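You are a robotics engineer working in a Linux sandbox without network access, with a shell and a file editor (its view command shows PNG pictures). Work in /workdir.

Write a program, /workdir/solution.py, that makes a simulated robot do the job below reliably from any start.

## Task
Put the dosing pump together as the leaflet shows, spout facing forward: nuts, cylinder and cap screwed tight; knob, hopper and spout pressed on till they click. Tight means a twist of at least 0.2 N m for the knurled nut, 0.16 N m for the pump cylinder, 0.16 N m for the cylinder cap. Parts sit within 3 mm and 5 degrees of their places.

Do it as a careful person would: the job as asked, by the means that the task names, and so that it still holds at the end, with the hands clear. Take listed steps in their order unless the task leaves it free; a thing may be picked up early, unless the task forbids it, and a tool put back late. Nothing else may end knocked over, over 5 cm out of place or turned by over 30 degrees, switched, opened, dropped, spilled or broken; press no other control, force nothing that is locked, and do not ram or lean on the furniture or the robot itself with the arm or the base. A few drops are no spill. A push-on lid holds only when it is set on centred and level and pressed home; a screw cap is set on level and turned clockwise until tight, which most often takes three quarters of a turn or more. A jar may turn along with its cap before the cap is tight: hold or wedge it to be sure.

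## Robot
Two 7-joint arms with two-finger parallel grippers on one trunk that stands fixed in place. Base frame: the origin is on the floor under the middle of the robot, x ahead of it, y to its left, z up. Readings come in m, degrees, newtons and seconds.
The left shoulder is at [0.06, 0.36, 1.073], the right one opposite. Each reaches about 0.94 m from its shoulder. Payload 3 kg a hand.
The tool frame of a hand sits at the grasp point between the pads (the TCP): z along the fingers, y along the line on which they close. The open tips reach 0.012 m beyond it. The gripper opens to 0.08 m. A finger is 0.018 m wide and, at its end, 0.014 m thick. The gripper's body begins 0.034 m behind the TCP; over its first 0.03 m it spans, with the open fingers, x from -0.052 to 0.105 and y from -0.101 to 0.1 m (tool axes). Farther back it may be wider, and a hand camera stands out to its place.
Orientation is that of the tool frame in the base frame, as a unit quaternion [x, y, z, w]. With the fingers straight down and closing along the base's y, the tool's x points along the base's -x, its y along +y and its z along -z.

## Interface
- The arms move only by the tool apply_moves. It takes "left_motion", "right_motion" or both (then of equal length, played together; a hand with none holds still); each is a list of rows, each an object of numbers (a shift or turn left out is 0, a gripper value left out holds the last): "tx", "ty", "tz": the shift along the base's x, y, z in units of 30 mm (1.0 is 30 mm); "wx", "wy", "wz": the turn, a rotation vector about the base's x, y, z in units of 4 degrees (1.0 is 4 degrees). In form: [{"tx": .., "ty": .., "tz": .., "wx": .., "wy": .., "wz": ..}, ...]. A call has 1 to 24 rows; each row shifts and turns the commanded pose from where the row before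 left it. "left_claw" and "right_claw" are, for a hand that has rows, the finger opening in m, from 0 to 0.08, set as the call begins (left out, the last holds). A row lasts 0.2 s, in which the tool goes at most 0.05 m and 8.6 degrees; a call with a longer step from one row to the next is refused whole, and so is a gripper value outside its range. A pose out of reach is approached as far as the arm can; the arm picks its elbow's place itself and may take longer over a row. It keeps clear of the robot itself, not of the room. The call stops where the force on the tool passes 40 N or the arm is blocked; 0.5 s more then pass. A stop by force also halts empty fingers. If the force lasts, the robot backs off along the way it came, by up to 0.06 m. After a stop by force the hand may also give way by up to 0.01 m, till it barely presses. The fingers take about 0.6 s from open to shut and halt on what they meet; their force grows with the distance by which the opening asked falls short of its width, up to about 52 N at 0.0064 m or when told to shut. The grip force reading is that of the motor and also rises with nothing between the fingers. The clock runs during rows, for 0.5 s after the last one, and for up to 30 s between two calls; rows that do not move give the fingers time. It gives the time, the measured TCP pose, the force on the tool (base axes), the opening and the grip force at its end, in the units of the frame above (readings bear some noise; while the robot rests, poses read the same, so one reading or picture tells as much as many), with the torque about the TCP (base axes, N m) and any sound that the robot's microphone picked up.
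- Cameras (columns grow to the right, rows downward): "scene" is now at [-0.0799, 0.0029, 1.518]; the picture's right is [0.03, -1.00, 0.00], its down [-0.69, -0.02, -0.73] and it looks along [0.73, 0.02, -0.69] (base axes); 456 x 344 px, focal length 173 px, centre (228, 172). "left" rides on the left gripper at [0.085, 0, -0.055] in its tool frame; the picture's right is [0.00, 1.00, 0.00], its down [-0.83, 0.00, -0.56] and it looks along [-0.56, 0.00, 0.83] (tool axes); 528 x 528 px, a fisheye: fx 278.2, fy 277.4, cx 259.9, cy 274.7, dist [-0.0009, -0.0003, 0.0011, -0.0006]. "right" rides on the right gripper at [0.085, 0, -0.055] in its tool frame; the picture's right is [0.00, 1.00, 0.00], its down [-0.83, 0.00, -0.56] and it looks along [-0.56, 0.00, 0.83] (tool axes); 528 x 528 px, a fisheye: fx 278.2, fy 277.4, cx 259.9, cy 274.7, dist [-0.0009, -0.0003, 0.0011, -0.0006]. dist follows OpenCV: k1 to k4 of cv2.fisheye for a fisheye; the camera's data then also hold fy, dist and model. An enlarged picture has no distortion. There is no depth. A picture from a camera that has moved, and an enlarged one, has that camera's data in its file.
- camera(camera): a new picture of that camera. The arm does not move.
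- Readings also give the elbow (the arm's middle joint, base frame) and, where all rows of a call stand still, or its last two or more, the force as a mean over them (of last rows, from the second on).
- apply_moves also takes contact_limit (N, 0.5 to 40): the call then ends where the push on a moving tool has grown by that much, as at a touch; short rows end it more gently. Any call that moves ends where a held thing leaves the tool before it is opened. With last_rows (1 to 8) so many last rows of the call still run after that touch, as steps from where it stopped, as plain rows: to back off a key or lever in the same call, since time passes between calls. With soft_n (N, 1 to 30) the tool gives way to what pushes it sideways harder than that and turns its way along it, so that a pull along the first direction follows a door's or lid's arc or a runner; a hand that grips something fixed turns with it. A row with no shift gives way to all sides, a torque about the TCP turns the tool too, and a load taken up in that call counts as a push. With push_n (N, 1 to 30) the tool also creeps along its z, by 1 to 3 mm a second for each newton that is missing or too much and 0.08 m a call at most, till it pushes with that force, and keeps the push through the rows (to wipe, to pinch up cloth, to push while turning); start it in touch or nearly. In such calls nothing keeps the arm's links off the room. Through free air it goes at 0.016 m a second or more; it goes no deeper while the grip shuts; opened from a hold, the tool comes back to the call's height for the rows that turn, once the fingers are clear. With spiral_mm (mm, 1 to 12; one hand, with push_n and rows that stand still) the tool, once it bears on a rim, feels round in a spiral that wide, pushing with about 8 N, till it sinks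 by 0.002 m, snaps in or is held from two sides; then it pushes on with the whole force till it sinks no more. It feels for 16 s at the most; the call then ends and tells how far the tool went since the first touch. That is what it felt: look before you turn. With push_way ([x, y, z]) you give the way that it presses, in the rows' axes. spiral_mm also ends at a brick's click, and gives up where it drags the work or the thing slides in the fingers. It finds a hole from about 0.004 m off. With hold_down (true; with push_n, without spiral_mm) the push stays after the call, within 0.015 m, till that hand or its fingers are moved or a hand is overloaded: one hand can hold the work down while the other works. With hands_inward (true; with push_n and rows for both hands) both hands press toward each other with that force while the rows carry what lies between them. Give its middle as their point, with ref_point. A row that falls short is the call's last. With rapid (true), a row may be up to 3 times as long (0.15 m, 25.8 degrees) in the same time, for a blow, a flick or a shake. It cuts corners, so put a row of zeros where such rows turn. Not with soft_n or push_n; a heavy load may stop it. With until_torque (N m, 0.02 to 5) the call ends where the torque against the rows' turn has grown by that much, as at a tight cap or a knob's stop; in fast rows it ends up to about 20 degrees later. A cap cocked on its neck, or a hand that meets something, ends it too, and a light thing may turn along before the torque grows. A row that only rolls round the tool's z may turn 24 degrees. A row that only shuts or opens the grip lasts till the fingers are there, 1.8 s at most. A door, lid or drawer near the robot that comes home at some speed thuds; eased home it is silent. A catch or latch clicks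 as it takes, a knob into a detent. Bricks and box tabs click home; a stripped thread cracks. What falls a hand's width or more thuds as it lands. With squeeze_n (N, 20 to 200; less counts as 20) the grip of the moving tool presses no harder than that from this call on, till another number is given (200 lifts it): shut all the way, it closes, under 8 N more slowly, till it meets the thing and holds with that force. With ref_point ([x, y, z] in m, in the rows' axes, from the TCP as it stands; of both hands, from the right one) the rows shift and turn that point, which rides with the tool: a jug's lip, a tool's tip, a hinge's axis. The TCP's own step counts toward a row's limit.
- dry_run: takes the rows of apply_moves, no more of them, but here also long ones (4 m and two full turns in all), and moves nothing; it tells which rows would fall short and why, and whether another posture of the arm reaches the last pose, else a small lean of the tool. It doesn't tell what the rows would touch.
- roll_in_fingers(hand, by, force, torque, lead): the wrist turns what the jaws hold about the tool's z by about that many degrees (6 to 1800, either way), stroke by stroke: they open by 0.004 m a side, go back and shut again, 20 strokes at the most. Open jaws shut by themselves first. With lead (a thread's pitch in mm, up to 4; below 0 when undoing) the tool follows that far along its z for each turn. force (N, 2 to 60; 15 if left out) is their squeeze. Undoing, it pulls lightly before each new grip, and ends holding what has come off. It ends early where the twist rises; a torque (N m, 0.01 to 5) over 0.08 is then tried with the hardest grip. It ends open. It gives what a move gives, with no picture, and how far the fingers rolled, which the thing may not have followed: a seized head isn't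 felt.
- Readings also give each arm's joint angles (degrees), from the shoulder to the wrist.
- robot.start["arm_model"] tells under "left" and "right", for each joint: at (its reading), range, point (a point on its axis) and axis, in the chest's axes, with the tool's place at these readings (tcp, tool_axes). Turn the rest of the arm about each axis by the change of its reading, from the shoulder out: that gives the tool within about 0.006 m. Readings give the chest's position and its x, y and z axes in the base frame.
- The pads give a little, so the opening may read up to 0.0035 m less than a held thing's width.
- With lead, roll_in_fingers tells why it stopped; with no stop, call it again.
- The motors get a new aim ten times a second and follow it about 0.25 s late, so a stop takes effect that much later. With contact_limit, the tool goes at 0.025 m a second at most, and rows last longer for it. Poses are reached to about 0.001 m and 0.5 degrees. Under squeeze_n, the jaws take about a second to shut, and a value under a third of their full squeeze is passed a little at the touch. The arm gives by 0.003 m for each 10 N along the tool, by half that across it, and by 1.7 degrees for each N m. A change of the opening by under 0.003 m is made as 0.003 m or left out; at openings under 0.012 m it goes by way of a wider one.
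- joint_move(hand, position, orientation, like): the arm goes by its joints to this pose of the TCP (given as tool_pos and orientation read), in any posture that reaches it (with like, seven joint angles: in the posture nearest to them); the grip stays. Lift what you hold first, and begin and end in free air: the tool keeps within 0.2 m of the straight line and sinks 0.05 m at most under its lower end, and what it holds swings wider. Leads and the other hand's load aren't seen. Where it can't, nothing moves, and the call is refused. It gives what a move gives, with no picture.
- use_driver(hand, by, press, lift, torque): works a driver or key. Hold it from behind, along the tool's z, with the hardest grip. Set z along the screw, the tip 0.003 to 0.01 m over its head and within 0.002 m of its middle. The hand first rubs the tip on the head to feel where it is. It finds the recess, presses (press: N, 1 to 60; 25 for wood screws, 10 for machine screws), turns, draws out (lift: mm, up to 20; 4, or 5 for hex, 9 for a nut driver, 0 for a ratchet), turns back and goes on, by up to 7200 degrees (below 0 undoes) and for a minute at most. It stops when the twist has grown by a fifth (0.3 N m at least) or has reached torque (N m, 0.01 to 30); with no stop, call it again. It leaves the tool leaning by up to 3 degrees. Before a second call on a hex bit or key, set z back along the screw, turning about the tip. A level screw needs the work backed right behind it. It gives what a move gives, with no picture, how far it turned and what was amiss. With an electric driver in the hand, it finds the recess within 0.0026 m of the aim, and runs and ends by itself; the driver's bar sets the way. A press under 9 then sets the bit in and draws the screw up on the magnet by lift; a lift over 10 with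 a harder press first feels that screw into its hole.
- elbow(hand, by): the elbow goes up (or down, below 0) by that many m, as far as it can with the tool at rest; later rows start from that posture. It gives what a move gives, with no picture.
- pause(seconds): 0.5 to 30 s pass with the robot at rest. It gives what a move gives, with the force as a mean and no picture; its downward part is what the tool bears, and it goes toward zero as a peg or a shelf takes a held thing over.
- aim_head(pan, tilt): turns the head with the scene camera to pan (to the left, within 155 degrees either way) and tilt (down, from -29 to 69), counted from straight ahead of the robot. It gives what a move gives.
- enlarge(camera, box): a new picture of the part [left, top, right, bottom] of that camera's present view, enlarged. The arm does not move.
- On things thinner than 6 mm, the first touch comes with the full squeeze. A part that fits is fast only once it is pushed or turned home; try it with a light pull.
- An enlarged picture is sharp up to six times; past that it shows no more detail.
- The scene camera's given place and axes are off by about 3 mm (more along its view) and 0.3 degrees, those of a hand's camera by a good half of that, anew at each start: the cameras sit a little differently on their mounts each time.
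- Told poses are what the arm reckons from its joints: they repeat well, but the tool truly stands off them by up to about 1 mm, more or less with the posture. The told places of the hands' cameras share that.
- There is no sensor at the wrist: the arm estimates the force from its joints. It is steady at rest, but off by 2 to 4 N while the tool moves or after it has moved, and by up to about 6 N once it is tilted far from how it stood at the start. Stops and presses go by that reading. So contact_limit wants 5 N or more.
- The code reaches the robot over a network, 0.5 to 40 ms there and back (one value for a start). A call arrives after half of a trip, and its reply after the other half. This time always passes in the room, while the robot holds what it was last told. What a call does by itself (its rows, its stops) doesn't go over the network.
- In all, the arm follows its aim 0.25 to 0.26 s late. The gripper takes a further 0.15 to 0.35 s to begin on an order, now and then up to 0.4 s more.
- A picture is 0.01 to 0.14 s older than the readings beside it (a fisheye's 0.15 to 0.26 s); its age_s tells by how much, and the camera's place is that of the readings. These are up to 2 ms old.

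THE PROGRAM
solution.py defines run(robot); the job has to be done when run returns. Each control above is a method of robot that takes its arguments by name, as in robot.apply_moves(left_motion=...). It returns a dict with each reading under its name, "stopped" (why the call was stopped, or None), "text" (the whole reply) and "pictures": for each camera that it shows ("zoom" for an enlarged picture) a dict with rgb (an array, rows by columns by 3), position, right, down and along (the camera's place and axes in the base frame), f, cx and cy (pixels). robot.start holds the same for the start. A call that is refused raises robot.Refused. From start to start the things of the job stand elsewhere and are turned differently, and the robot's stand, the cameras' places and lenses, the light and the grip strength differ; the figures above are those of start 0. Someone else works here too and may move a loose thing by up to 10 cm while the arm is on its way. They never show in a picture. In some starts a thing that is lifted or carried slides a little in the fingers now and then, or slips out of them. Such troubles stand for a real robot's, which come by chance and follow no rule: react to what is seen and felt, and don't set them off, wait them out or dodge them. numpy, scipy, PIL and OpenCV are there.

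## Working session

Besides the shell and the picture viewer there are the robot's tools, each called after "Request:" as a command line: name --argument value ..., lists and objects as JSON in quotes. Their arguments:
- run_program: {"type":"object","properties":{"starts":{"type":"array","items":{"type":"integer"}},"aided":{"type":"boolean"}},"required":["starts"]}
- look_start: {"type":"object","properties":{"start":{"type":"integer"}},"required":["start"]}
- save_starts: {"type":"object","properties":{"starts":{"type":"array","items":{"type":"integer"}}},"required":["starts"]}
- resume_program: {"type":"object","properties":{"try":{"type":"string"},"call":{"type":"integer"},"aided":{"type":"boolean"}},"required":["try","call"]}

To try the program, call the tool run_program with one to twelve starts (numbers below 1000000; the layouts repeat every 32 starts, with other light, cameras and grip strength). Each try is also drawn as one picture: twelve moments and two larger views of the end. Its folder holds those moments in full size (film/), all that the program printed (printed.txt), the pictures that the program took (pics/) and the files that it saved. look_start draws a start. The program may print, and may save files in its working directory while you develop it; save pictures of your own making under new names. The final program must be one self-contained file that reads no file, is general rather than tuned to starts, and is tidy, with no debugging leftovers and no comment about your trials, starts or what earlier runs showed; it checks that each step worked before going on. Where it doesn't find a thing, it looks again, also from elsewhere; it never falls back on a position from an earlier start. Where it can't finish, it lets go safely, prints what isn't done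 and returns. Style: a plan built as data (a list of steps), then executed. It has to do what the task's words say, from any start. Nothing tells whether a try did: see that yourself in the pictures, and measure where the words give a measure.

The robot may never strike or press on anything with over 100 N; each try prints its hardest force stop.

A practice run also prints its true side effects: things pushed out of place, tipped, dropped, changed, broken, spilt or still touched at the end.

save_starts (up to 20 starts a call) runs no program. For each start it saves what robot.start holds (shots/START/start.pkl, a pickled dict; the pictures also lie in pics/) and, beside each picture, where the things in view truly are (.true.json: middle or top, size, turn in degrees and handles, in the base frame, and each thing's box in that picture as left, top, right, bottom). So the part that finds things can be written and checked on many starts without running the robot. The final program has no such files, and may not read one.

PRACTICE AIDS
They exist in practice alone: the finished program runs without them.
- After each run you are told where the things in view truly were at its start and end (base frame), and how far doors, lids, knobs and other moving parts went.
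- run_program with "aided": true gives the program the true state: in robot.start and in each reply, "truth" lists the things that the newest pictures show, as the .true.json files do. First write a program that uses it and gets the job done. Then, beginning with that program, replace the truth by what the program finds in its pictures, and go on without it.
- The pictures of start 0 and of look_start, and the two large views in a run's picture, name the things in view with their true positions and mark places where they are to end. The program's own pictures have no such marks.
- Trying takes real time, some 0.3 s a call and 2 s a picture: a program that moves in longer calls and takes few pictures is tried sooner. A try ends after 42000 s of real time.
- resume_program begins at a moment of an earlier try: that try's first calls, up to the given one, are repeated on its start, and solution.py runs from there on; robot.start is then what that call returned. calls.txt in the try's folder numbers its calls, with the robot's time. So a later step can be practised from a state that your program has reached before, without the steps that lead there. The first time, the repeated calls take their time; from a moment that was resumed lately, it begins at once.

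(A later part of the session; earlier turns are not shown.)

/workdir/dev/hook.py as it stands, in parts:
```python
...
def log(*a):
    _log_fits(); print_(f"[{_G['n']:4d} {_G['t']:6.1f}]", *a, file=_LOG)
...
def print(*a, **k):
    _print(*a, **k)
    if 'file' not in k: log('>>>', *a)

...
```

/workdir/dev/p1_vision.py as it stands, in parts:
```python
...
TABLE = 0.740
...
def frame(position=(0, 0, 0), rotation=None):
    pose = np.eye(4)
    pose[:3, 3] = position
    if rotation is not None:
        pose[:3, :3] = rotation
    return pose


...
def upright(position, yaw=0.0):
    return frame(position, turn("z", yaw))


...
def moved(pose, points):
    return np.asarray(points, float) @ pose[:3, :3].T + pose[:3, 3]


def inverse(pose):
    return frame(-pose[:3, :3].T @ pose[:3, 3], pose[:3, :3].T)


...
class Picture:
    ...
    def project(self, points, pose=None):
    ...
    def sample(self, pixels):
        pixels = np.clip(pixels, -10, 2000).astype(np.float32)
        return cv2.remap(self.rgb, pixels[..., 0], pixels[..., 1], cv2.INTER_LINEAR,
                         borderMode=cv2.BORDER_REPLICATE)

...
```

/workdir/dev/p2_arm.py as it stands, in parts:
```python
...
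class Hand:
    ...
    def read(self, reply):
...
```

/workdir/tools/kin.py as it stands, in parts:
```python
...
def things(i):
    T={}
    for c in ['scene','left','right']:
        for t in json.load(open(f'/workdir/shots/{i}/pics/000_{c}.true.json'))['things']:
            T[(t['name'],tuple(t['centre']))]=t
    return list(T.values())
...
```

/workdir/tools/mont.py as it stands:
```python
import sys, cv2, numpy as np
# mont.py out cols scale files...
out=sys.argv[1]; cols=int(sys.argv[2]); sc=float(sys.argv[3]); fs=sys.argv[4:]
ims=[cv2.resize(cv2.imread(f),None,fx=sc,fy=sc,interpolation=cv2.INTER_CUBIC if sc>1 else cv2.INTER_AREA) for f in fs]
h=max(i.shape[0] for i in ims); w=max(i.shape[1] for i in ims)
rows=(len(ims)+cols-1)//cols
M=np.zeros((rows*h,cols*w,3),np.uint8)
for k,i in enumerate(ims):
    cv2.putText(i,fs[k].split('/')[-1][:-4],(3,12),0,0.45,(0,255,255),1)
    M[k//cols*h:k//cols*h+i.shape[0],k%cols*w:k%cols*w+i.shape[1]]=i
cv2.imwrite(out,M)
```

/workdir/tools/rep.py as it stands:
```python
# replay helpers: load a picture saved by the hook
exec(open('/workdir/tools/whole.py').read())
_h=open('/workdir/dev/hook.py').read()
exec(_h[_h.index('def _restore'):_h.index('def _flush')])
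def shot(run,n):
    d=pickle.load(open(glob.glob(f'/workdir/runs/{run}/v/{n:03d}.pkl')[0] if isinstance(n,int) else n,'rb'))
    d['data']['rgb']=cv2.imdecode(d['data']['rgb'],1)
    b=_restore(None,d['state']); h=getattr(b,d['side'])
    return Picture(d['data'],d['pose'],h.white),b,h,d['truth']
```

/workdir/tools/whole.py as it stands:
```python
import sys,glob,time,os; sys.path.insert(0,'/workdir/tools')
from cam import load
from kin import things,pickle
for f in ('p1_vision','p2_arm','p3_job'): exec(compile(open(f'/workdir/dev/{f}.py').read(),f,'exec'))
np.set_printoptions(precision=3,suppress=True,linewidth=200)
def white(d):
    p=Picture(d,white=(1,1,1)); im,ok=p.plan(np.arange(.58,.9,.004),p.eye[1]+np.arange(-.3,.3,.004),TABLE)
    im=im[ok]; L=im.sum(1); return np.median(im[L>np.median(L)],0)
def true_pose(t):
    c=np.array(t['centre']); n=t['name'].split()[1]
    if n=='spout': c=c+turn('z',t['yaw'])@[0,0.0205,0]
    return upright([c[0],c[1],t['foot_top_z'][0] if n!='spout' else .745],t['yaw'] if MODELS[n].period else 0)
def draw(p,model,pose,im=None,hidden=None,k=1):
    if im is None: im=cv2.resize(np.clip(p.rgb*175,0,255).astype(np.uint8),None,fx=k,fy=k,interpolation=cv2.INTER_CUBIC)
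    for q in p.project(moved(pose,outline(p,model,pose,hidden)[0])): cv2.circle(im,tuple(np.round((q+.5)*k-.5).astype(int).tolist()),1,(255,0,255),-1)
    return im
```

Request:
run_program --starts '[17,29,0,9]' --aided true

```text
start 17: the program ran to its end; ended at 2118 s after 684 calls; force stops 0; side effects: pump cylinder on the floor; pump spout on the floor; picture: runs/035_start17/film.png
truly, at the start (base frame, m): pump stand middle [0.681, 0.011, 0.78], turned -27.0 degrees; valve block middle [0.753, 0.433, 0.76], turned -21.0 degrees; pump gasket middle [0.725, 0.357, 0.758], turned -21.0 degrees; valve cover middle [0.696, 0.281, 0.755], turned -21.0 degrees; valve seat middle [0.677, -0.203, 0.757], turned -91.0 degrees; valve ball middle [0.611, -0.202, 0.753], turned -91.0 degrees; valve seat middle [0.675, -0.279, 0.757], turned -91.0 degrees; valve ball middle [0.609, -0.278, 0.753], turned -91.0 degrees; pump piston middle [0.807, -0.282, 0.795], turned -91.0 degrees; knurled nut middle [0.608, -0.354, 0.754], turned -91.0 degrees; knurled nut middle [0.674, -0.355, 0.754], turned -91.0 degrees; pump cylinder middle [0.809, -0.206, 0.783], turned -91.0 degrees; cylinder cap middle [0.743, -0.205, 0.753], turned -91.0 degrees; piston knob middle [0.741, -0.281, 0.756], turned -91.0 degrees; pump hopper middle [0.806, -0.358, 0.791], turned -91.0 degrees; pump spout middle [0.735, -0.371, 0.767], turned -1.0 degrees
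truly, at the end (base frame, m): pump stand middle [0.681, 0.011, 0.78], turned -27.0 degrees; valve block middle [0.753, 0.433, 0.76], turned -21.0 degrees; pump gasket middle [0.694, 0.157, 0.741], turned 1.0 degrees; valve cover middle [0.696, 0.281, 0.755], turned -21.0 degrees; valve seat middle [0.677, -0.203, 0.757], turned -91.0 degrees; valve ball middle [0.611, -0.202, 0.753], turned -91.0 degrees; valve seat middle [0.672, -0.277, 0.757], turned -90.0 degrees; valve ball middle [0.61, -0.278, 0.753], turned -91.0 degrees; pump piston middle [0.867, -0.205, 0.753], turned -13.0 degrees; knurled nut middle [0.609, -0.354, 0.754], turned -91.0 degrees; knurled nut middle [0.526, -0.249, 0.749], turned -43.0 degrees; pump cylinder middle [0.38, -0.201, 0.017], turned 158.0 degrees; cylinder cap middle [0.738, -0.219, 0.753], turned -90.0 degrees; piston knob middle [0.742, -0.28, 0.756], turned -91.0 degrees; pump hopper middle [0.625, -0.099, 0.786], turned 163.0 degrees; pump spout middle [0.41, -0.372, 0.007], turned 173.0 degrees
DROP piston seen tilt 101 (101, [0.866, -0.205, 0.753]) 6s
  setback the fingers met something on the way to the piston
  setback the fingers met something on the way to the piston
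  setback the fingers met something on the way to the piston
  setback the fingers met something on the way to the piston
  setback the fingers met something on the way to the piston
  setback the fingers met something on the way to the piston
  FAILED piston
before cap the cap is not where it was
DROP cap seen tilt 0 (0, [0.717, -0.22, 0.753]) 7s
  HELD cap 25s 0
DROP hopper seen tilt 74 (77, [0.81, -0.31, 0.769]) 5s
  HELD hopper 61s 0
before cylinder the cylinder is not where it was
  setback the cylinder is nowhere to be seen
  setback the cylinder is nowhere to be seen
  setback the cylinder is nowhere to be seen
DROP cylinder seen tilt 90 (90, [0.38, -0.201, 0.017]) 862s
  setback the cylinder is not where it was
  setback no hand gets at the cylinder
  setback the cylinder is nowhere to be seen
  FAILED cylinder
DROP spout seen tilt 90 (90, [0.721, -0.34, 0.752]) 6s
  setback the fingers met something on the way to the spout
  setback the fingers met something on the way to the spout
  setback the fingers met something on the way to the spout
  setback the spout is not where it was
  setback the spout is nowhere to be seen
  setback the spout is nowhere to be seen
  FAILED spout
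DROP gasket seen tilt 0 (0, [0.692, 0.144, 0.741]) 6s
  HELD gasket 36s 0

start 29: the program ran to its end; ended at 1162 s after 437 calls; force stops 5, the hardest at 40 N; side effects: none; picture: runs/035_start29/film.png
truly, at the start (base frame, m): pump stand middle [0.71, -0.008, 0.78], turned -43.0 degrees; valve block middle [0.726, 0.39, 0.76], turned 3.0 degrees; pump gasket middle [0.73, 0.309, 0.758], turned 3.0 degrees; valve cover middle [0.734, 0.228, 0.755], turned 3.0 degrees; valve seat middle [0.723, -0.222, 0.757], turned -102.0 degrees; valve ball middle [0.659, -0.208, 0.753], turned -102.0 degrees; valve seat middle [0.707, -0.296, 0.757], turned -102.0 degrees; valve ball middle [0.643, -0.283, 0.753], turned -102.0 degrees; pump piston middle [0.836, -0.324, 0.795], turned -102.0 degrees; knurled nut middle [0.627, -0.357, 0.754], turned -102.0 degrees; knurled nut middle [0.692, -0.371, 0.754], turned -102.0 degrees; pump cylinder middle [0.852, -0.249, 0.783], turned -102.0 degrees; cylinder cap middle [0.788, -0.236, 0.753], turned -102.0 degrees; piston knob middle [0.772, -0.31, 0.756], turned -102.0 degrees; pump hopper middle [0.821, -0.398, 0.791], turned -102.0 degrees; pump spout middle [0.748, -0.398, 0.767], turned -12.0 degrees
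truly, at the end (base frame, m): pump stand middle [0.71, -0.008, 0.78], turned -43.0 degrees; valve block middle [0.726, 0.39, 0.76], turned 3.0 degrees; pump gasket middle [0.73, 0.309, 0.758], turned 3.0 degrees; valve cover middle [0.734, 0.228, 0.755], turned 3.0 degrees; valve seat middle [0.683, -0.252, 0.757], turned 149.0 degrees; valve ball middle [0.659, -0.209, 0.753], turned -102.0 degrees; valve seat middle [0.705, -0.335, 0.757], turned -66.0 degrees; valve ball middle [0.643, -0.283, 0.753], turned -102.0 degrees; pump piston middle [0.664, -0.322, 0.795], turned 61.0 degrees; knurled nut middle [0.624, -0.36, 0.754], turned -96.0 degrees; knurled nut middle [0.691, -0.372, 0.754], turned -102.0 degrees; pump cylinder middle [0.624, -0.095, 0.778], turned 14.0 degrees; cylinder cap middle [0.605, 0.12, 0.748], turned -115.0 degrees; piston knob middle [0.765, -0.322, 0.756], turned 24.0 degrees; pump hopper middle [0.67, -0.091, 0.765], turned -157.0 degrees; pump spout middle [0.805, -0.222, 0.752], turned 168.0 degrees
  setback the cylinder is nowhere to be seen
DROP cylinder seen tilt 91 (91, [0.764, -0.15, 0.757]) 279s
  HELD cylinder 341s 0
DROP hopper seen tilt 72 (72, [0.81, -0.359, 0.766]) 6s
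  setback the fingers met something on the way to the hopper
  setback the fingers met something on the way to the hopper
  setback the fingers met something on the way to the hopper
  setback the fingers met something on the way to the hopper
  setback stopped in row 16 (right hand): the force on the tool passed its limit
  setback stopped in row 16 (right hand): the force on the tool passed its limit
  FAILED hopper
before knob the knob is not where it was
  setback stopped in row 16 (right hand): the force on the tool passed its limit
  setback stopped in row 16 (right hand): the force on the tool passed its limit
  setback stopped in row 16 (right hand): the force on the tool passed its limit
DROP knob seen tilt 179 (0, [0.768, -0.307, 0.756]) 47s
  setback the knob lies otherwise than thought
  HELD knob 74s 0
DROP seat seen tilt 180 (180, [0.726, -0.204, 0.757]) 10s
  setback the jaws shut to 0 mm instead of 23 mm
  setback the seat lies otherwise than thought
  setback the seat lies otherwise than thought
  setback the fingers met something on the way to the seat
  HELD seat 210s 0
DROP spout seen tilt 92 (90, [0.743, -0.264, 0.752]) 6s
  setback the spout lies otherwise than thought
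  setback the spout lies otherwise than thought
  setback the fingers met something on the way to the spout
  setback the fingers met something on the way to the spout
  setback the fingers met something on the way to the spout
  setback the spout lies otherwise than thought
  FAILED spout
before nut stopped in row 4 (right hand): the held thing left the tool;
DROP nut seen tilt 0 (0, [0.625, -0.357, 0.754]) 7s
  HELD nut 29s 0

start 0: the program ran to its end; ended at 1179 s after 447 calls; force stops 1, the hardest at 40 N; side effects: none; picture: runs/035_start0/film.png
truly, at the start (base frame, m): pump stand middle [0.694, 0.069, 0.78], turned 60.0 degrees; valve block middle [0.712, 0.459, 0.76], turned 16.0 degrees; pump gasket middle [0.734, 0.382, 0.758], turned 16.0 degrees; valve cover middle [0.757, 0.304, 0.755], turned 16.0 degrees; valve seat middle [0.71, -0.204, 0.757], turned -82.0 degrees; valve ball middle [0.645, -0.212, 0.753], turned -82.0 degrees; valve seat middle [0.72, -0.279, 0.757], turned -82.0 degrees; valve ball middle [0.655, -0.288, 0.753], turned -82.0 degrees; pump piston middle [0.851, -0.261, 0.795], turned -82.0 degrees; knurled nut middle [0.665, -0.363, 0.754], turned -82.0 degrees; knurled nut middle [0.73, -0.354, 0.754], turned -82.0 degrees; pump cylinder middle [0.841, -0.186, 0.783], turned -82.0 degrees; cylinder cap middle [0.775, -0.195, 0.753], turned -82.0 degrees; piston knob middle [0.785, -0.27, 0.756], turned -82.0 degrees; pump hopper middle [0.861, -0.337, 0.791], turned -82.0 degrees; pump spout middle [0.793, -0.361, 0.767], turned 8.0 degrees
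truly, at the end (base frame, m): pump stand middle [0.644, 0.013, 0.78], turned 55.0 degrees; valve block middle [0.712, 0.459, 0.76], turned 16.0 degrees; pump gasket middle [0.734, 0.382, 0.758], turned 16.0 degrees; valve cover middle [0.757, 0.304, 0.755], turned 16.0 degrees; valve seat middle [0.762, -0.306, 0.757], turned -10.0 degrees; valve ball middle [0.645, -0.212, 0.753], turned -82.0 degrees; valve seat middle [0.714, -0.288, 0.757], turned -71.0 degrees; valve ball middle [0.655, -0.288, 0.753], turned -82.0 degrees; pump piston middle [0.721, -0.195, 0.795], turned 169.0 degrees; knurled nut middle [0.665, -0.363, 0.754], turned -82.0 degrees; knurled nut middle [0.73, -0.354, 0.754], turned -82.0 degrees; pump cylinder middle [0.841, -0.186, 0.783], turned -82.0 degrees; cylinder cap middle [0.748, -0.13, 0.748], turned 44.0 degrees; piston knob middle [0.76, -0.262, 0.756], turned -20.0 degrees; pump hopper middle [0.725, 0.186, 0.786], turned 0.0 degrees; pump spout middle [0.692, -0.223, 0.757], turned -105.0 degrees
DROP seat seen tilt 0 (0, [0.723, -0.257, 0.757]) 6s
  HELD seat 21s 0
DROP hopper seen tilt 71 (71, [0.846, -0.295, 0.767]) 5s
  HELD hopper 62s 0
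DROP knob seen tilt 170 (90, [0.729, -0.187, 0.758]) 6s
  setback the knob is not where it was
  setback the knob lies otherwise than thought
  setback stopped in row 13 (right hand): the force on the tool passed its limit
  HELD knob 146s 0
DROP piston seen tilt 95 (96, [0.749, -0.233, 0.754]) 6s
  HELD piston 102s 0
DROP spout seen tilt 90 (90, [0.704, -0.214, 0.752]) 54s
  setback no hand gets at the spout
  setback the spout is nowhere to be seen
  setback the spout lies otherwise than thought
  setback the fingers met something on the way to the spout
  setback the fingers met something on the way to the spout
  setback stopped in row 5 (right hand): the held thing left the tool; the comma
  FAILED spout
DROP cap seen tilt 92 (155, [0.695, -0.151, 0.756]) 9s
  setback the cap is not where it was
  setback the cap lies otherwise than thought
  setback the cap lies otherwise than thought
  setback the cap lies otherwise than thought
  setback the cap lies otherwise than thought
  setback the cap lies otherwise than thought
  FAILED cap

start 9: the program ran to its end; ended at 837 s after 360 calls; force stops 0; side effects: none; picture: runs/035_start9/film.png
truly, at the start (base frame, m): pump stand middle [0.768, 0.025, 0.78], turned -6.0 degrees; valve block middle [0.684, 0.417, 0.76], turned 26.0 degrees; pump gasket middle [0.72, 0.345, 0.758], turned 26.0 degrees; valve cover middle [0.756, 0.272, 0.755], turned 26.0 degrees; valve seat middle [0.698, -0.208, 0.757], turned -84.0 degrees; valve ball middle [0.633, -0.215, 0.753], turned -84.0 degrees; valve seat middle [0.707, -0.284, 0.757], turned -84.0 degrees; valve ball middle [0.641, -0.291, 0.753], turned -84.0 degrees; pump piston middle [0.838, -0.269, 0.795], turned -84.0 degrees; knurled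 nut middle [0.65, -0.367, 0.754], turned -84.0 degrees; knurled nut middle [0.715, -0.359, 0.754], turned -84.0 degrees; pump cylinder middle [0.83, -0.194, 0.783], turned -84.0 degrees; cylinder cap middle [0.764, -0.201, 0.753], turned -84.0 degrees; piston knob middle [0.772, -0.276, 0.756], turned -84.0 degrees; pump hopper middle [0.846, -0.345, 0.791], turned -84.0 degrees; pump spout middle [0.778, -0.367, 0.767], turned 6.0 degrees
truly, at the end (base frame, m): pump stand middle [0.669, -0.033, 0.78], turned 19.0 degrees; valve block middle [0.684, 0.417, 0.76], turned 26.0 degrees; pump gasket middle [0.716, 0.31, 0.754], turned 26.0 degrees; valve cover middle [0.623, 0.099, 0.75], turned 0.0 degrees; valve seat middle [0.698, -0.208, 0.757], turned -84.0 degrees; valve ball middle [0.633, -0.215, 0.753], turned -84.0 degrees; valve seat middle [0.702, -0.291, 0.757], turned -84.0 degrees; valve ball middle [0.641, -0.291, 0.753], turned -84.0 degrees; pump piston middle [0.666, -0.252, 0.795], turned 166.0 degrees; knurled nut middle [0.657, -0.341, 0.754], turned -35.0 degrees; knurled nut middle [0.715, -0.359, 0.754], turned -84.0 degrees; pump cylinder middle [0.83, -0.194, 0.783], turned -84.0 degrees; cylinder cap middle [0.763, -0.204, 0.753], turned -83.0 degrees; piston knob middle [0.755, -0.273, 0.756], turned 13.0 degrees; pump hopper middle [0.733, -0.116, 0.786], turned 138.0 degrees; pump spout middle [0.778, -0.367, 0.767], turned 6.0 degrees
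DROP gasket seen tilt 20 (19, [0.715, 0.31, 0.754]) 6s
  setback no hand gets at the gasket
  setback no hand gets at the gasket
  setback no hand gets at the gasket
  setback the gasket is nowhere to be seen
  setback no hand gets at the gasket
  setback the gasket lies otherwise than thought
  FAILED gasket
DROP hopper seen tilt 75 (74, [0.852, -0.354, 0.773]) 6s
  HELD hopper 66s 0
DROP seat seen tilt 0 (0, [0.721, -0.283, 0.757]) 6s
  HELD seat 20s 0
DROP knob seen tilt 76 (90, [0.792, -0.281, 0.758]) 6s
  setback the knob lies otherwise than thought
  HELD knob 69s 0
DROP piston seen tilt 100 (96, [0.787, -0.222, 0.754]) 6s
  setback the piston is not where it was
  setback the piston is not where it was
  setback the piston lies otherwise than thought
  HELD piston 240s 0
DROP nut seen tilt 82 (90, [0.676, -0.359, 0.758]) 6s
  setback the nut lies otherwise than thought
  HELD nut 79s 0
```

```bash
cd /workdir; cat tools/lg.sh; cat > tools/lt.sh <<'EOF'
#!/bin/bash
# lt.sh run kind [maxlines]: compact log of one drop test
awk -v k="test $2" '/=== step/{on=index($0,k)>0} on' /workdir/runs/$1/log.txt | sed -E "s/apply //; s/\{'claw': /{c /; s/'contact_limit'/cl/; s/'squeeze_n'/sq/; s/ ez[0-9.]+//; s/  +/ /g; s/, /,/g; s/stopped in row ([0-9]+) \((left|right) hand\): /STOP\1 /; s/^\[ ?([0-9]+) +([0-9]+)\.[0-9]\]/\1 \2/" | cut -c1-${W:-170} | sed -n "${3:-1,60}p"
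EOF
chmod +x tools/lt.sh; tools/lt.sh 035_start17 piston 8,45
```

```text
#!/bin/bash
# lg.sh run first_step [last_step] [maxlines]
a=$2; b=$((${3:-$2}+1))
awk -v a="=== step $a:" -v b="=== step $b:" 'index($0,a){p=1} index($0,b){p=0} p' /workdir/runs/$1/log.txt | sed -E 's/ stops so far[^s]*st at [0-9]+ N//; s/stopped in row ([0-9]+) \([a-z]+ hand\): the force on the tool changed.*/STOP-contact r\1/; s/; the commanded pose is now.*//; s/\(the readings are from.*//; s/ apply / /; s/ ez[0-9.]+//; s/^\[ *([0-9]+) +([0-9]+)\.[0-9]\] +/\1 /; s/contact_limit/cl/; s/squeeze_n/sq/; s/[{}'"'"']//g; s/ col 0.00//; s/ tilt 0$//; s/, /,/g; s/ (left|right) (closeup|view) f[0-9]+//' | awk '/picture/{pic=$3; next} {if(pic!="" && /fit/){printf "p%s ",pic; pic=""} print}' | cut -c1-${W:-210} | head -${4:-200}
21 38 R r2 dt1.9 {cl: 8} [807.8,-279.9,830.1] y-0 l-0 q7 7 F [-0.2,-1.1,-0.6] w34.8
22 40 R r2 dt2.2 {sq: 30,'claw': 0.0} [807.8,-280.0,830.1] y0 l-0 q7 7 F [-0.2,-0.8,-0.8] w10.0
23 42 R r3 dt1.3 [807.9,-280.0,849.5] y0 l-0 q7 7 F [-0.1,-0.3,-1.3] w10.0
24 43 R r3 dt1.1 [807.3,-278.2,920.2] y0 l-0 q7 7 F [0.5,-1.1,-1.0] w10.0
25 44 R r5 dt1.6 [807.1,-277.7,920.0] y7 l28 q7 -28 F [0.8,-1.8,0.4] w10.0
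26 46 R r2 dt1.1 {c 0.024} [807.2,-277.8,919.9] y7 l28 q7 -27 F [0.9,-2.0,1.1] w24.0 heard: thud
27 48 R r5 dt2.3 [806.9,-278.5,919.3] y-0 l-0 q7 7 F [0.5,-0.4,0.4] w24.0
28 50 R r1 dt1.7 {c 0.036} [806.9,-278.1,919.2] y-0 l-0 q7 7 F [0.5,0.0,0.3] w35.9
29 52 R r3 dt2.1 {cl: 20} [806.8,-277.8,949.1] y-0 l-0 q7 7 F [0.1,-1.5,-0.9] w35.9
30 54 R r7 dt2.0 {c 0.08} [766.7,-277.9,1010.1] y-0 l-0 q7 7 F [1.1,-1.3,-0.2] w79.9
31 54 picture 14 right closeup f233
32 54 picture 15 right closeup f230
33 54 picture 16 right closeup f563
34 54 picture 17 right closeup f559
34 54 fit piston sup 0.62 col 1.00 at [829.3,-236.4,761.2] yaw 163.5 tilt 100.8 shift [-0.8,2.2,-0.8] | err [0.6,0.6] z 33.2 yaw 0.0 tilt 101
34 54 >>> DROP piston seen tilt 101 (101,[0.866,-0.205,0.753]) 6s
34 54 plan mount piston tilt 101 cost inf
34 54 plan move piston tilt 101 at [866.0,-205.0,753.0] cost 51.2 right lean 14 heading 41 waist 50 cpu 0.3
34 54 plan move piston tilt 101 at [866.0,-205.0,753.0] cost 51.2 right lean 14 heading 41 waist 50 cpu 0.3
34 54 plan move piston tilt 101 at [866.0,-205.0,753.0] cost 51.2 right lean 14 heading 41 waist 50 cpu 0.3
34 54 plan move piston tilt 101 at [866.0,-205.0,753.0] cost 51.2 right lean 14 heading 41 waist 50 cpu 0.2
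34 54 plan move piston tilt 101 at [866.0,-205.0,753.0] cost 21.1 right lean 9 heading 44 waist 50 cpu 0.4
34 54 plan move cylinder tilt 0 at [808.0,-205.0,783.0] cost 0.0 right lean -0 heading -0 waist 68 cpu 0.8
34 54 plan move piston tilt 101 at [866.0,-205.0,753.0] cost 51.2 right lean 14 heading 41 waist 50 cpu 0.2
35 80 R r10 dt26.1 {c 0.055} [808.4,-204.8,857.8] y0 l0 q7 12 F [0.0,-0.8,0.4] w55.9
36 80 picture 18 right closeup f705
37 81 fit cylinder sup 0.73 col 1.00 at [809.0,-204.6,745.0] yaw 0.0 tilt 0.0 shift [1.0,0.8,0.0] | err [0.0,1.4] z 0.0 yaw 0.0 tilt 0
37 81 R r1 dt0.9 [808.9,-204.2,842.9] y-0 l0 q7 12 F [0.0,-1.7,0.3] w55.9
38 83 R r2 dt2.0 {cl: 8} [809.4,-204.4,813.3] y0 l0 q7 12 F [-0.1,-2.0,0.4] w55.9
39 85 R r2 dt2.1 {sq: 30,'claw': 0.0} [808.7,-204.6,813.5] y0 l0 q7 12 F [0.9,-2.1,0.5] w34.0
40 86 R r3 dt1.2 [808.9,-204.6,832.1] y0 l0 q7 12 F [-0.7,-1.3,-1.9] w34.0
40 86 set down cylinder
41 89 R r13 dt3.2 [569.7,-242.3,893.0] y0 l0 q7 14 F [1.0,-0.7,-2.2] w34.0
42 91 R r7 dt2.0 [570.1,-242.8,832.9] y0 l0 q7 14 F [0.3,-1.0,-2.3] w34.0
43 93 R r2 dt1.5 {cl: 8} [569.4,-243.0,820.0] y0 l0 q7 14 F [0.7,-0.7,-3.3] w34.0 STOP1 the force on the tool changed by as much as was asked; the commanded pose now lies
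44 94 R r1 dt0.9 {c 0.046} [569.5,-243.1,820.0] y0 l0 q7 14 F [0.7,-0.6,-1.0] w45.9
45 95 R r4 dt1.3 [569.2,-242.7,951.4] y0 l0 q7 13 F [0.3,0.3,0.0] w45.9 heard: thud
46 96 R r5 dt1.6 [569.1,-242.7,951.1] y0 l0 q7 13 F [0.1,0.2,0.3] w45.9
```

```bash
cd /workdir && grep -h "fit tray" runs/035_*/log.txt runs/033*/log.txt | cut -c1-140; tools/lt.sh 035_start17 piston 46,80
```

```text
[   4    3.0]     fit tray sup 0.29 col 0.82 at [749.7, -274.8, 739.8] yaw 6.2 tilt 0.0 shift [-0.3, -0.4, -0.2] 
[  13   15.3]     fit tray sup 0.54 col 0.77 at [731.5, 383.4, 740.1] yaw 16.1 tilt 0.0 shift [-3.5, 2.3, 0.1] 
[   4    2.4]     fit tray sup 0.42 col 0.50 at [665.8, -283.1, 740.1] yaw -0.7 tilt 0.0 shift [0.8, -2.4, 0.1] 
[  13   15.0]     fit tray sup 0.66 col 0.77 at [721.0, 355.3, 739.8] yaw 159.1 tilt 0.0 shift [-4.0, -2.3, -0.2] 
[   4    3.6]     fit tray sup 0.60 col 0.85 at [736.3, -305.6, 739.9] yaw 167.8 tilt 0.0 shift [-1.2, -3.2, -0.1] 
[  13   16.0]     fit tray sup 0.62 col 0.85 at [727.9, 311.0, 739.6] yaw 2.7 tilt 0.0 shift [-2.1, 2.6, -0.4] 
[   4    3.2]     fit tray sup 0.46 col 0.83 at [737.2, -276.6, 740.0] yaw 6.3 tilt 0.0 shift [2.2, 5.0, 0.0] 
[  13   15.2]     fit tray sup 0.54 col 0.81 at [713.7, 345.2, 739.9] yaw 26.3 tilt 0.0 shift [-3.8, 2.2, -0.1] 
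[   4    3.0]     fit tray sup 0.53 col 0.79 at [800.6, -277.2, 740.1] yaw 178.1 tilt 0.0 shift [-1.9, 4.5, 0.1] 
[   4    3.0]     fit tray sup 0.37 col 0.66 at [779.6, -303.0, 740.0] yaw 88.4 tilt 0.0 shift [-0.4, -1.4, -0.0] 
[   4    3.0]     fit tray sup 0.42 col 0.57 at [786.6, -256.8, 740.0] yaw 88.2 tilt 0.0 shift [4.1, -0.1, 0.0] 
[  13   14.9]     fit tray sup 0.66 col 0.61 at [788.0, 332.7, 739.9] yaw 167.3 tilt 0.0 shift [-2.0, -3.5, -0.1] 
[  13   14.9]     fit tray sup 0.51 col 0.52 at [775.0, 275.1, 739.8] yaw 167.1 tilt 0.0 shift [0.0, -1.2, -0.2] 
[  13   14.9]     fit tray sup 0.50 col 0.59 at [802.5, 396.6, 739.8] yaw 167.3 tilt 0.0 shift [-2.5, 0.4, -0.2] 
[   4    3.2]     fit tray sup 0.64 col 0.85 at [779.6, -306.9, 740.0] yaw 161.6 tilt 0.0 shift [-0.4, -3.3, -0.0] 
[   4    3.2]     fit tray sup 0.36 col 0.67 at [797.2, -312.7, 740.0] yaw 161.6 tilt 0.0 shift [-7.8, -1.6, -0.0] 
[   4    3.2]     fit tray sup 0.41 col 0.70 at [754.4, -319.6, 740.0] yaw 71.6 tilt 0.0 shift [-0.6, -1.0, 0.0] 
[  13   16.1]     fit tray sup 0.64 col 0.65 at [776.7, 314.7, 739.7] yaw 174.2 tilt 0.0 shift [-3.3, -3.0, -0.3] 
[  13   16.1]     fit tray sup 0.50 col 0.63 at [770.3, 252.9, 739.8] yaw 174.1 tilt 0.0 shift [0.3, 0.3, -0.2] 
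[  13   16.1]     fit tray sup 0.50 col 0.56 at [783.1, 378.2, 739.7] yaw 174.2 tilt 0.0 shift [-1.9, -2.0, -0.3] 
[   4    3.0]     fit tray sup 0.56 col 0.83 at [780.0, -177.8, 740.1] yaw 175.9 tilt 0.0 shift [-2.5, -3.8, 0.1] 
[   4    3.0]     fit tray sup 0.36 col 0.59 at [719.1, -173.5, 740.1] yaw 176.0 tilt 0.0 shift [1.6, -2.0, 0.1] 
[  13   14.3]     fit tray sup 0.64 col 0.76 at [801.9, 422.7, 739.8] yaw 0.3 tilt 0.0 shift [-0.6, -2.5, -0.2] 
[  13   14.3]     fit tray sup 0.52 col 0.63 at [802.0, 489.7, 739.6] yaw 0.0 tilt 0.0 shift [-0.5, -0.5, -0.4] 
[  13   14.3]     fit tray sup 0.47 col 0.54 at [821.2, 449.0, 740.0] yaw 90.0 tilt 0.0 shift [1.2, -1.2, 0.0] 
[   4    2.8]     fit tray sup 0.60 col 0.90 at [766.2, -142.4, 740.1] yaw 2.6 tilt 0.0 shift [1.2, -3.4, 0.1] 
[   4    2.8]     fit tray sup 0.42 col 0.51 at [715.6, -145.7, 740.0] yaw 0.1 tilt 0.0 shift [-1.9, -4.2, -0.0] 
[  13   13.8]     fit tray sup 0.69 col 0.82 at [768.8, 471.5, 739.6] yaw 155.5 tilt 0.0 shift [-1.2, 2.6, -0.4] 
[  13   13.8]     fit tray sup 0.48 col 0.67 at [796.9, 533.4, 740.1] yaw 155.4 tilt 0.0 shift [-0.6, 4.6, 0.1] 
[  13   13.8]     fit tray sup 0.33 col 0.60 at [792.4, 483.0, 740.0] yaw 65.5 tilt 0.0 shift [-2.6, -0.8, 0.0] 
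46 96 is down [570.0,-243.0,745.0] tilt 0
46 96 plan mount piston tilt 101 cost inf
46 96 plan move piston tilt 101 at [866.0,-205.0,753.0] cost 21.1 right lean 9 heading 44 waist 50 cpu 0.5
47 101 R r15 dt4.1 {c 0.035} [866.3,-203.5,812.4] y44 l9 q7 -24 F [0.2,-0.9,0.1] w34.8
48 101 picture 19 right closeup f484
49 107 fit piston sup 0.66 col 1.00 at [830.1,-235.4,762.0] yaw -143.5 tilt 100.1 shift [0.9,0.5,-3.5] | err [1.5,1.6] z 34.0 yaw 0.0 tilt 101
49 107 R r1 dt6.3 [860.4,-201.1,806.8] y43 l10 q7 -24 F [-0.2,-0.9,0.5] w34.8
50 109 R r2 dt2.5 {cl: 8} [862.0,-201.6,771.6] y43 l10 q7 -24 F [-0.3,-2.2,0.8] w34.8 STOP2 the force on the tool changed by as much as was asked; the commanded pose now 
50 109 >>> setback the fingers met something on the way to the piston
51 110 R r1 dt1.1 {c 0.0468} [862.4,-202.2,771.9] y43 l10 q7 -24 F [1.3,-4.0,2.7] w46.7
52 113 R r3 dt2.1 {cl: 20} [863.2,-202.6,801.4] y43 l10 q7 -24 F [-0.2,-1.5,-0.5] w47.0
52 113 plan mount piston tilt 100 cost inf
52 113 plan move piston tilt 100 at [867.0,-203.0,753.0] cost 25.9 right lean 15 heading 41 waist 50 cpu 0.3
53 115 R r7 dt2.4 {c 0.035} [868.0,-203.4,812.9] y40 l15 q7 -32 F [0.0,-1.4,0.0] w35.4
54 115 picture 20 right closeup f505
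55 122 fit piston sup 0.65 col 1.00 at [830.4,-234.9,761.5] yaw -120.6 tilt 100.5 shift [0.1,0.2,-0.3] | err [1.0,1.7] z 33.5 yaw 0.0 tilt 101
55 122 R r1 dt7.3 [865.0,-206.0,798.7] y40 l15 q7 -31 F [0.2,-1.5,-1.0] w35.4
56 124 R r2 dt2.2 {cl: 8} [865.3,-205.9,767.2] y40 l15 q7 -32 F [0.2,-2.0,0.8] w35.4 STOP2 the force on the tool changed by as much as was asked; the commanded pose now l
56 124 >>> setback the fingers met something on the way to the piston
57 125 R r1 dt0.9 {c 0.0474} [865.3,-205.8,767.1] y40 l15 q7 -32 F [0.3,-2.0,0.1] w47.5
58 128 R r3 dt2.2 {cl: 20} [865.0,-205.7,796.9] y40 l15 q7 -31 F [0.3,-1.2,-0.3] w47.5
58 128 plan mount piston tilt 101 cost inf
58 128 plan move piston tilt 101 at [868.0,-203.0,753.0] cost 30.9 right lean 9 heading 43 waist 50 cpu 0.5
59 130 R r7 dt2.4 {c 0.035} [867.6,-203.4,812.8] y43 l9 q7 -24 F [1.3,-0.6,0.2] w35.4
60 130 picture 21 right closeup f485
61 137 fit piston sup 0.66 col 1.00 at [830.1,-235.2,761.8] yaw -161.9 tilt 100.5 shift [-3.8,-2.1,-2.5] | err [0.7,1.4] z 33.8 yaw 0.0 tilt 101
61 137 R r1 dt7.5 [860.3,-202.0,806.4] y43 l10 q7 -23 F [0.3,-0.2,0.6] w35.4
62 140 R r2 dt2.4 {cl: 8} [862.4,-202.0,771.5] y43 l9 q7 -23 F [-1.3,-2.4,1.4] w35.4 STOP2 the force on the tool changed by as much as was asked; the commanded pose now l
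62 140 >>> setback the fingers met something on the way to the piston
63 141 R r1 dt1.0 {c 0.0474} [863.0,-203.1,772.3] y43 l10 q7 -23 F [0.5,-3.6,2.2] w47.0
64 143 R r3 dt2.1 {cl: 20} [862.7,-203.0,801.5] y43 l9 q7 -23 F [0.1,-1.2,-0.9] w47.3
64 143 plan mount piston tilt 100 cost inf
64 143 plan move piston tilt 100 at [868.0,-204.0,753.0] cost 36.0 right lean 15 heading 40 waist 50 cpu 0.4
65 145 R r7 dt2.4 {c 0.035} [867.0,-203.7,812.3] y40 l14 q7 -31 F [-0.2,-1.6,-0.1] w35.4
66 145 picture 22 right closeup f510
```

View /workdir/runs/035_start17/film.png

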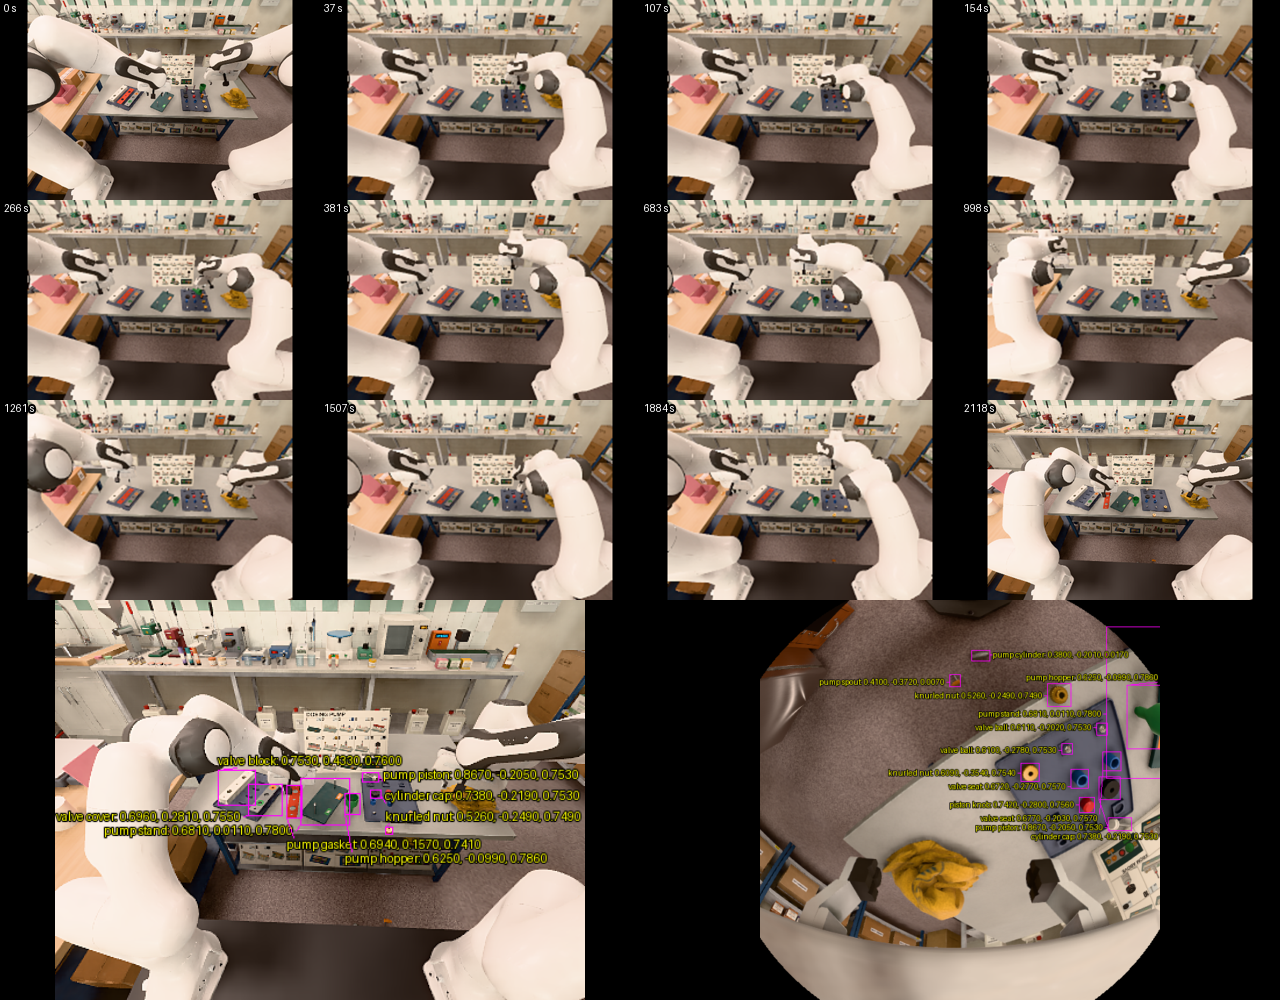

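```bash
cd /workdir && python3 tools/mont.py /tmp/m.png 3 0.9 runs/035_start17/v/003.jpg runs/035_start0/v/003.jpg runs/035_start9/v/003.jpg; tools/lg.sh 035_start17 0 0 12 | head -12; head -30 runs/035_start17/log.txt | cut -c1-150
```

```text
[   1    2.4]   R apply r9 dt2.4 {'claw': 0.08} [719.9, -219.7, 1019.8] y0 l-0 q7 13 ez1.32 F [0.2, -0.8, -0.6] w79.9
[   2    2.4] picture 1 right view f278
[   3    2.4] picture 2 right closeup f243
[   3    2.4]     fit None sup 0.73 col 1.00 at [718.8, -222.6, 1018.5] yaw -179.8 tilt 179.8 shift [-2.3, -2.9, 0.4] 
[   4    2.4] picture 3 right view f278
[   4    2.4]     fit tray sup 0.42 col 0.50 at [665.8, -283.1, 740.1] yaw -0.7 tilt 0.0 shift [0.8, -2.4, 0.1] 
[   5    2.4] picture 4 right closeup f258
[   6    2.4] picture 5 right closeup f349
[   7    2.4] picture 6 right closeup f475
[   8    2.4] picture 7 right closeup f554
[   9   11.4]     fit hopper sup 0.51 col 1.00 at [805.3, -357.4, 745.0] yaw -0.0 tilt 0.0 shift [-0.5, -0.3, -0.0] | err [-0.7, 0.6] z -0.0 yaw 0.0 t
[   9   11.4]     fit knob sup 0.87 col 0.95 at [741.0, -280.4, 745.0] yaw 0.0 tilt 0.0 shift [-0.8, 1.7, 0.0] | err [0.0, 0.6] z 0.0 yaw 0.0 tilt 0
[   9   11.4]     fit spout sup 0.71 col 1.00 at [734.6, -350.9, 745.0] yaw -1.6 tilt 0.0 shift [-0.0, 0.0, 0.0] | err [-0.9, -0.4] z 1.0 yaw -0.6 til
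[   9   11.4]     fit seat sup 0.71 col 1.00 at [676.4, -202.9, 745.0] yaw 0.0 tilt 0.0 shift [-0.4, 0.1, 0.0] | err [-0.6, 0.1] z 0.0 yaw 0.0 tilt 0
[   9   11.4]     fit piston sup 0.65 col 1.00 at [806.5, -281.4, 745.0] yaw -0.0 tilt 0.0 shift [-0.3, -0.3, 0.0] | err [-0.5, 0.6] z 0.0 yaw 0.0 til
[   9   11.4]     fit cylinder sup 0.45 col 1.00 at [808.1, -205.4, 745.0] yaw 0.0 tilt 0.0 shift [1.3, 0.6, -0.0] | err [-0.9, 0.6] z -0.0 yaw 0.0 ti
[   9   11.4]     fit cap sup 0.63 col 1.00 at [742.3, -204.1, 745.0] yaw 0.0 tilt 0.0 shift [-0.4, -0.0, -0.0] | err [-0.7, 0.9] z -0.0 yaw 0.0 tilt 
[   9   11.4]     fit nut sup 0.58 col 1.00 at [673.3, -355.1, 745.0] yaw 0.0 tilt 0.0 shift [-0.5, -0.0, -0.0] | err [-0.7, -0.1] z -0.0 yaw 0.0 tilt
[   9   11.4]     fit ball sup 0.37 col 1.00 at [610.4, -201.7, 745.0] yaw 0.0 tilt 0.0 shift [-0.4, 0.4, -0.0] | err [-0.6, 0.3] z -0.0 yaw 0.0 tilt 
[   9   11.4]   R apply r12 dt9.0  [500.2, -419.8, 1000.3] y-20 l-0 q7 13 ez1.40 F [0.5, -0.1, -0.1] w79.9
[  10   15.0]   L apply r15 dt3.6 {'claw': 0.08} [720.0, 390.0, 1019.8] y0 l-0 q7 -4 ez1.33 F [-1.2, -0.4, 0.4] w79.9
[  11   15.0] picture 8 left view f278
[  12   15.0] picture 9 left closeup f242
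[  12   15.0]     fit None sup 0.85 col 1.00 at [718.1, 388.8, 1022.8] yaw -179.9 tilt 179.7 shift [0.3, -1.2, -0.4] 
[  13   15.0] picture 10 left view f278
[  13   15.0]     fit tray sup 0.66 col 0.77 at [721.0, 355.3, 739.8] yaw 159.1 tilt 0.0 shift [-4.0, -2.3, -0.2] 
[  14   15.0] picture 11 left view f278
[  15   24.6]     fit block sup 0.89 col 1.00 at [753.9, 432.9, 744.8] yaw 159.1 tilt 0.0 shift [0.4, 0.1, -0.2] | err [0.9, -0.1] z -0.2 yaw 0.1 tilt
[  15   24.6]     fit gasket sup 0.92 col 1.00 at [725.1, 357.4, 756.8] yaw 159.1 tilt 0.0 shift [-0.9, -0.4, -0.2] | err [0.1, 0.4] z -0.2 yaw 0.1 ti
[  15   24.6]     fit cover sup 0.77 col 1.00 at [696.5, 282.0, 744.7] yaw -20.9 tilt 0.0 shift [0.5, -0.8, -0.3] | err [0.5, 1.0] z -0.3 yaw 0.1 tilt
```

View /tmp/m.png

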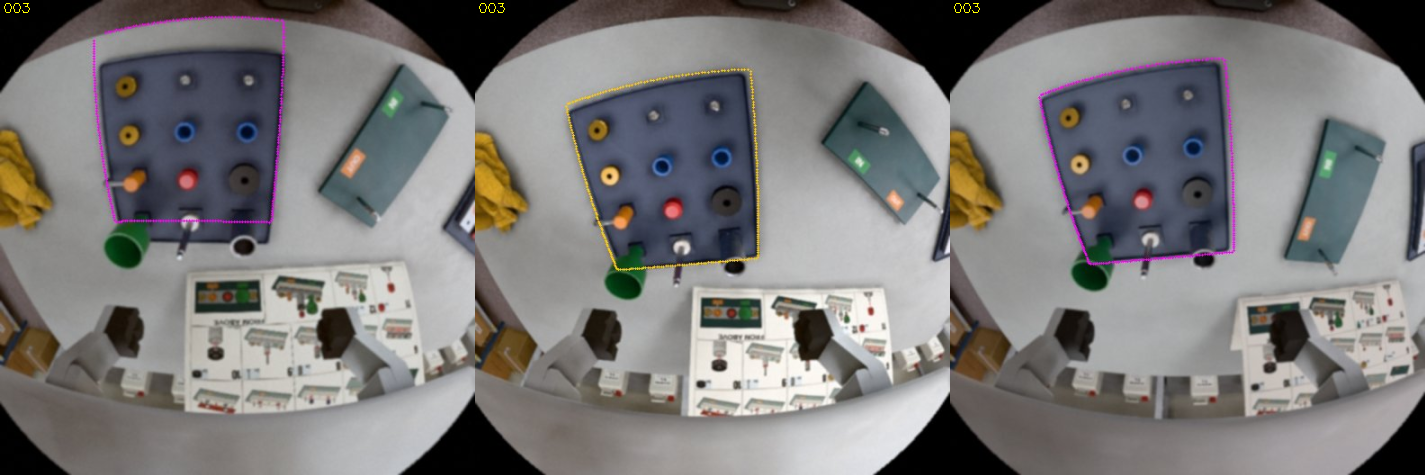

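```bash
cd /workdir && cat > /tmp/t2.py <<'EOF'
exec(open('/workdir/tools/rep.py').read())
ims=[]
for run,n,side in (('035_start17',3,'r'),('035_start0',3,'r'),('035_start17',10,'l'),('035_start0',10,'l')):
    p,b,h,tr=shot(run,n); T=things(int(run.split('start')[1]))
    if side=='l': q=true_pose([t for t in T if 'gasket' in t['name']][0])
    else: q=upright(true_pose([t for t in T if 'knob' in t['name']][0])[:3,3],[t for t in T if 'spout' in t['name']][0]['yaw'])@frame((-.033,0,0))
    q[2,3]=TABLE
    u=np.arange(-.17,.17,.0007); g=np.stack(np.broadcast_arrays(u[:,None],u[None,:],.011),-1)
    im=np.clip(p.sample(p.project(moved(q,g)))*230,0,255).astype(np.uint8)[::-1,::-1,::-1].copy()
    for v in range(-160,161,10):
        k=int(round((.17-v*1e-3)/.0007))-1; L=14 if v%50==0 else 6
        cv2.line(im,(k,243-L),(k,243+L),(0,0,255),1); cv2.line(im,(243-L,k),(243+L,k),(0,0,255),1)
    ims.append(im)
    G=p.sample(p.project(moved(q,g))).mean(-1)
    for name,prof in (('x',np.median(G[:,100:386],1)),('y',np.median(G[100:386],0))):
        d=np.gradient(prof); k=[i for i in range(1,len(d)-1) if abs(d[i])>.008 and abs(d[i])>=abs(d[i-1]) and abs(d[i])>abs(d[i+1]) and abs(u[i])>.1]
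        print(run,side,name,[(round(u[i]*1e3,1),round(float(d[i]),3)) for i in k], (moved(inverse(q),p.eye)*1e3).round())
cv2.imwrite('/tmp/m.png',np.vstack([np.hstack(ims[:2]),np.hstack(ims[2:])]))
EOF
python3 /tmp/t2.py | sed 's/np.float64//g'
```

```text
035_start17 r x [((-144.8), -0.028), ((-140.6), -0.025), ((-137.8), -0.039), ((-134.3), 0.026), ((122.6), 0.012), ((131.0), -0.026), ((132.4), -0.021), ((138.0), 0.078)] [-73.  61. 336.]
035_start17 r y [((-125.9), -0.011), ((-118.2), -0.052), ((-113.3), 0.029), ((114.2), -0.035), ((118.4), 0.085), ((127.5), 0.011), ((131.7), 0.011)] [-73.  61. 336.]
035_start0 r x [((-148.3), -0.012), ((-143.4), -0.028), ((-139.2), -0.045), ((-137.1), -0.057), ((-133.6), 0.038), ((116.3), 0.009), ((121.2), -0.009), ((132.4), -0.019), ((138.7), 0.085)] [-109.   71.  335.]
035_start0 r y [((-126.6), -0.011), ((-118.2), -0.056), ((-113.3), 0.029), ((114.2), -0.042), ((119.1), 0.087), ((128.2), 0.02)] [-109.   71.  335.]
035_start17 l x [((-143.4), -0.021), ((-137.1), -0.116), ((-133.6), 0.058), ((-116.1), -0.008), ((-114.0), -0.008), ((-112.6), -0.008), ((-111.2), 0.009), ((-107.7), 0.06), ((113.5), -0.024), ((126.1), -0.011), ((133.1), -0.035), ((138.7), 0.082)] [-94.  -1. 332.]
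035_start17 l y [((-125.9), -0.016), ((-118.2), -0.118), ((-109.1), 0.191), ((113.5), -0.223), ((119.1), 0.138)] [-94.  -1. 332.]
035_start0 l x [((-146.9), -0.013), ((-143.4), -0.017), ((-137.1), -0.095), ((-132.9), 0.048), ((-112.6), -0.009), ((-110.5), 0.015), ((-107.0), 0.04), ((114.2), -0.01), ((119.1), -0.026), ((133.8), -0.026), ((140.1), 0.066)] [-94.  36. 335.]
035_start0 l y [((-120.3), -0.093), ((-113.3), 0.142), ((110.0), -0.187), ((117.0), 0.116), ((126.8), 0.009), ((130.3), 0.009)] [-94.  36. 335.]
```

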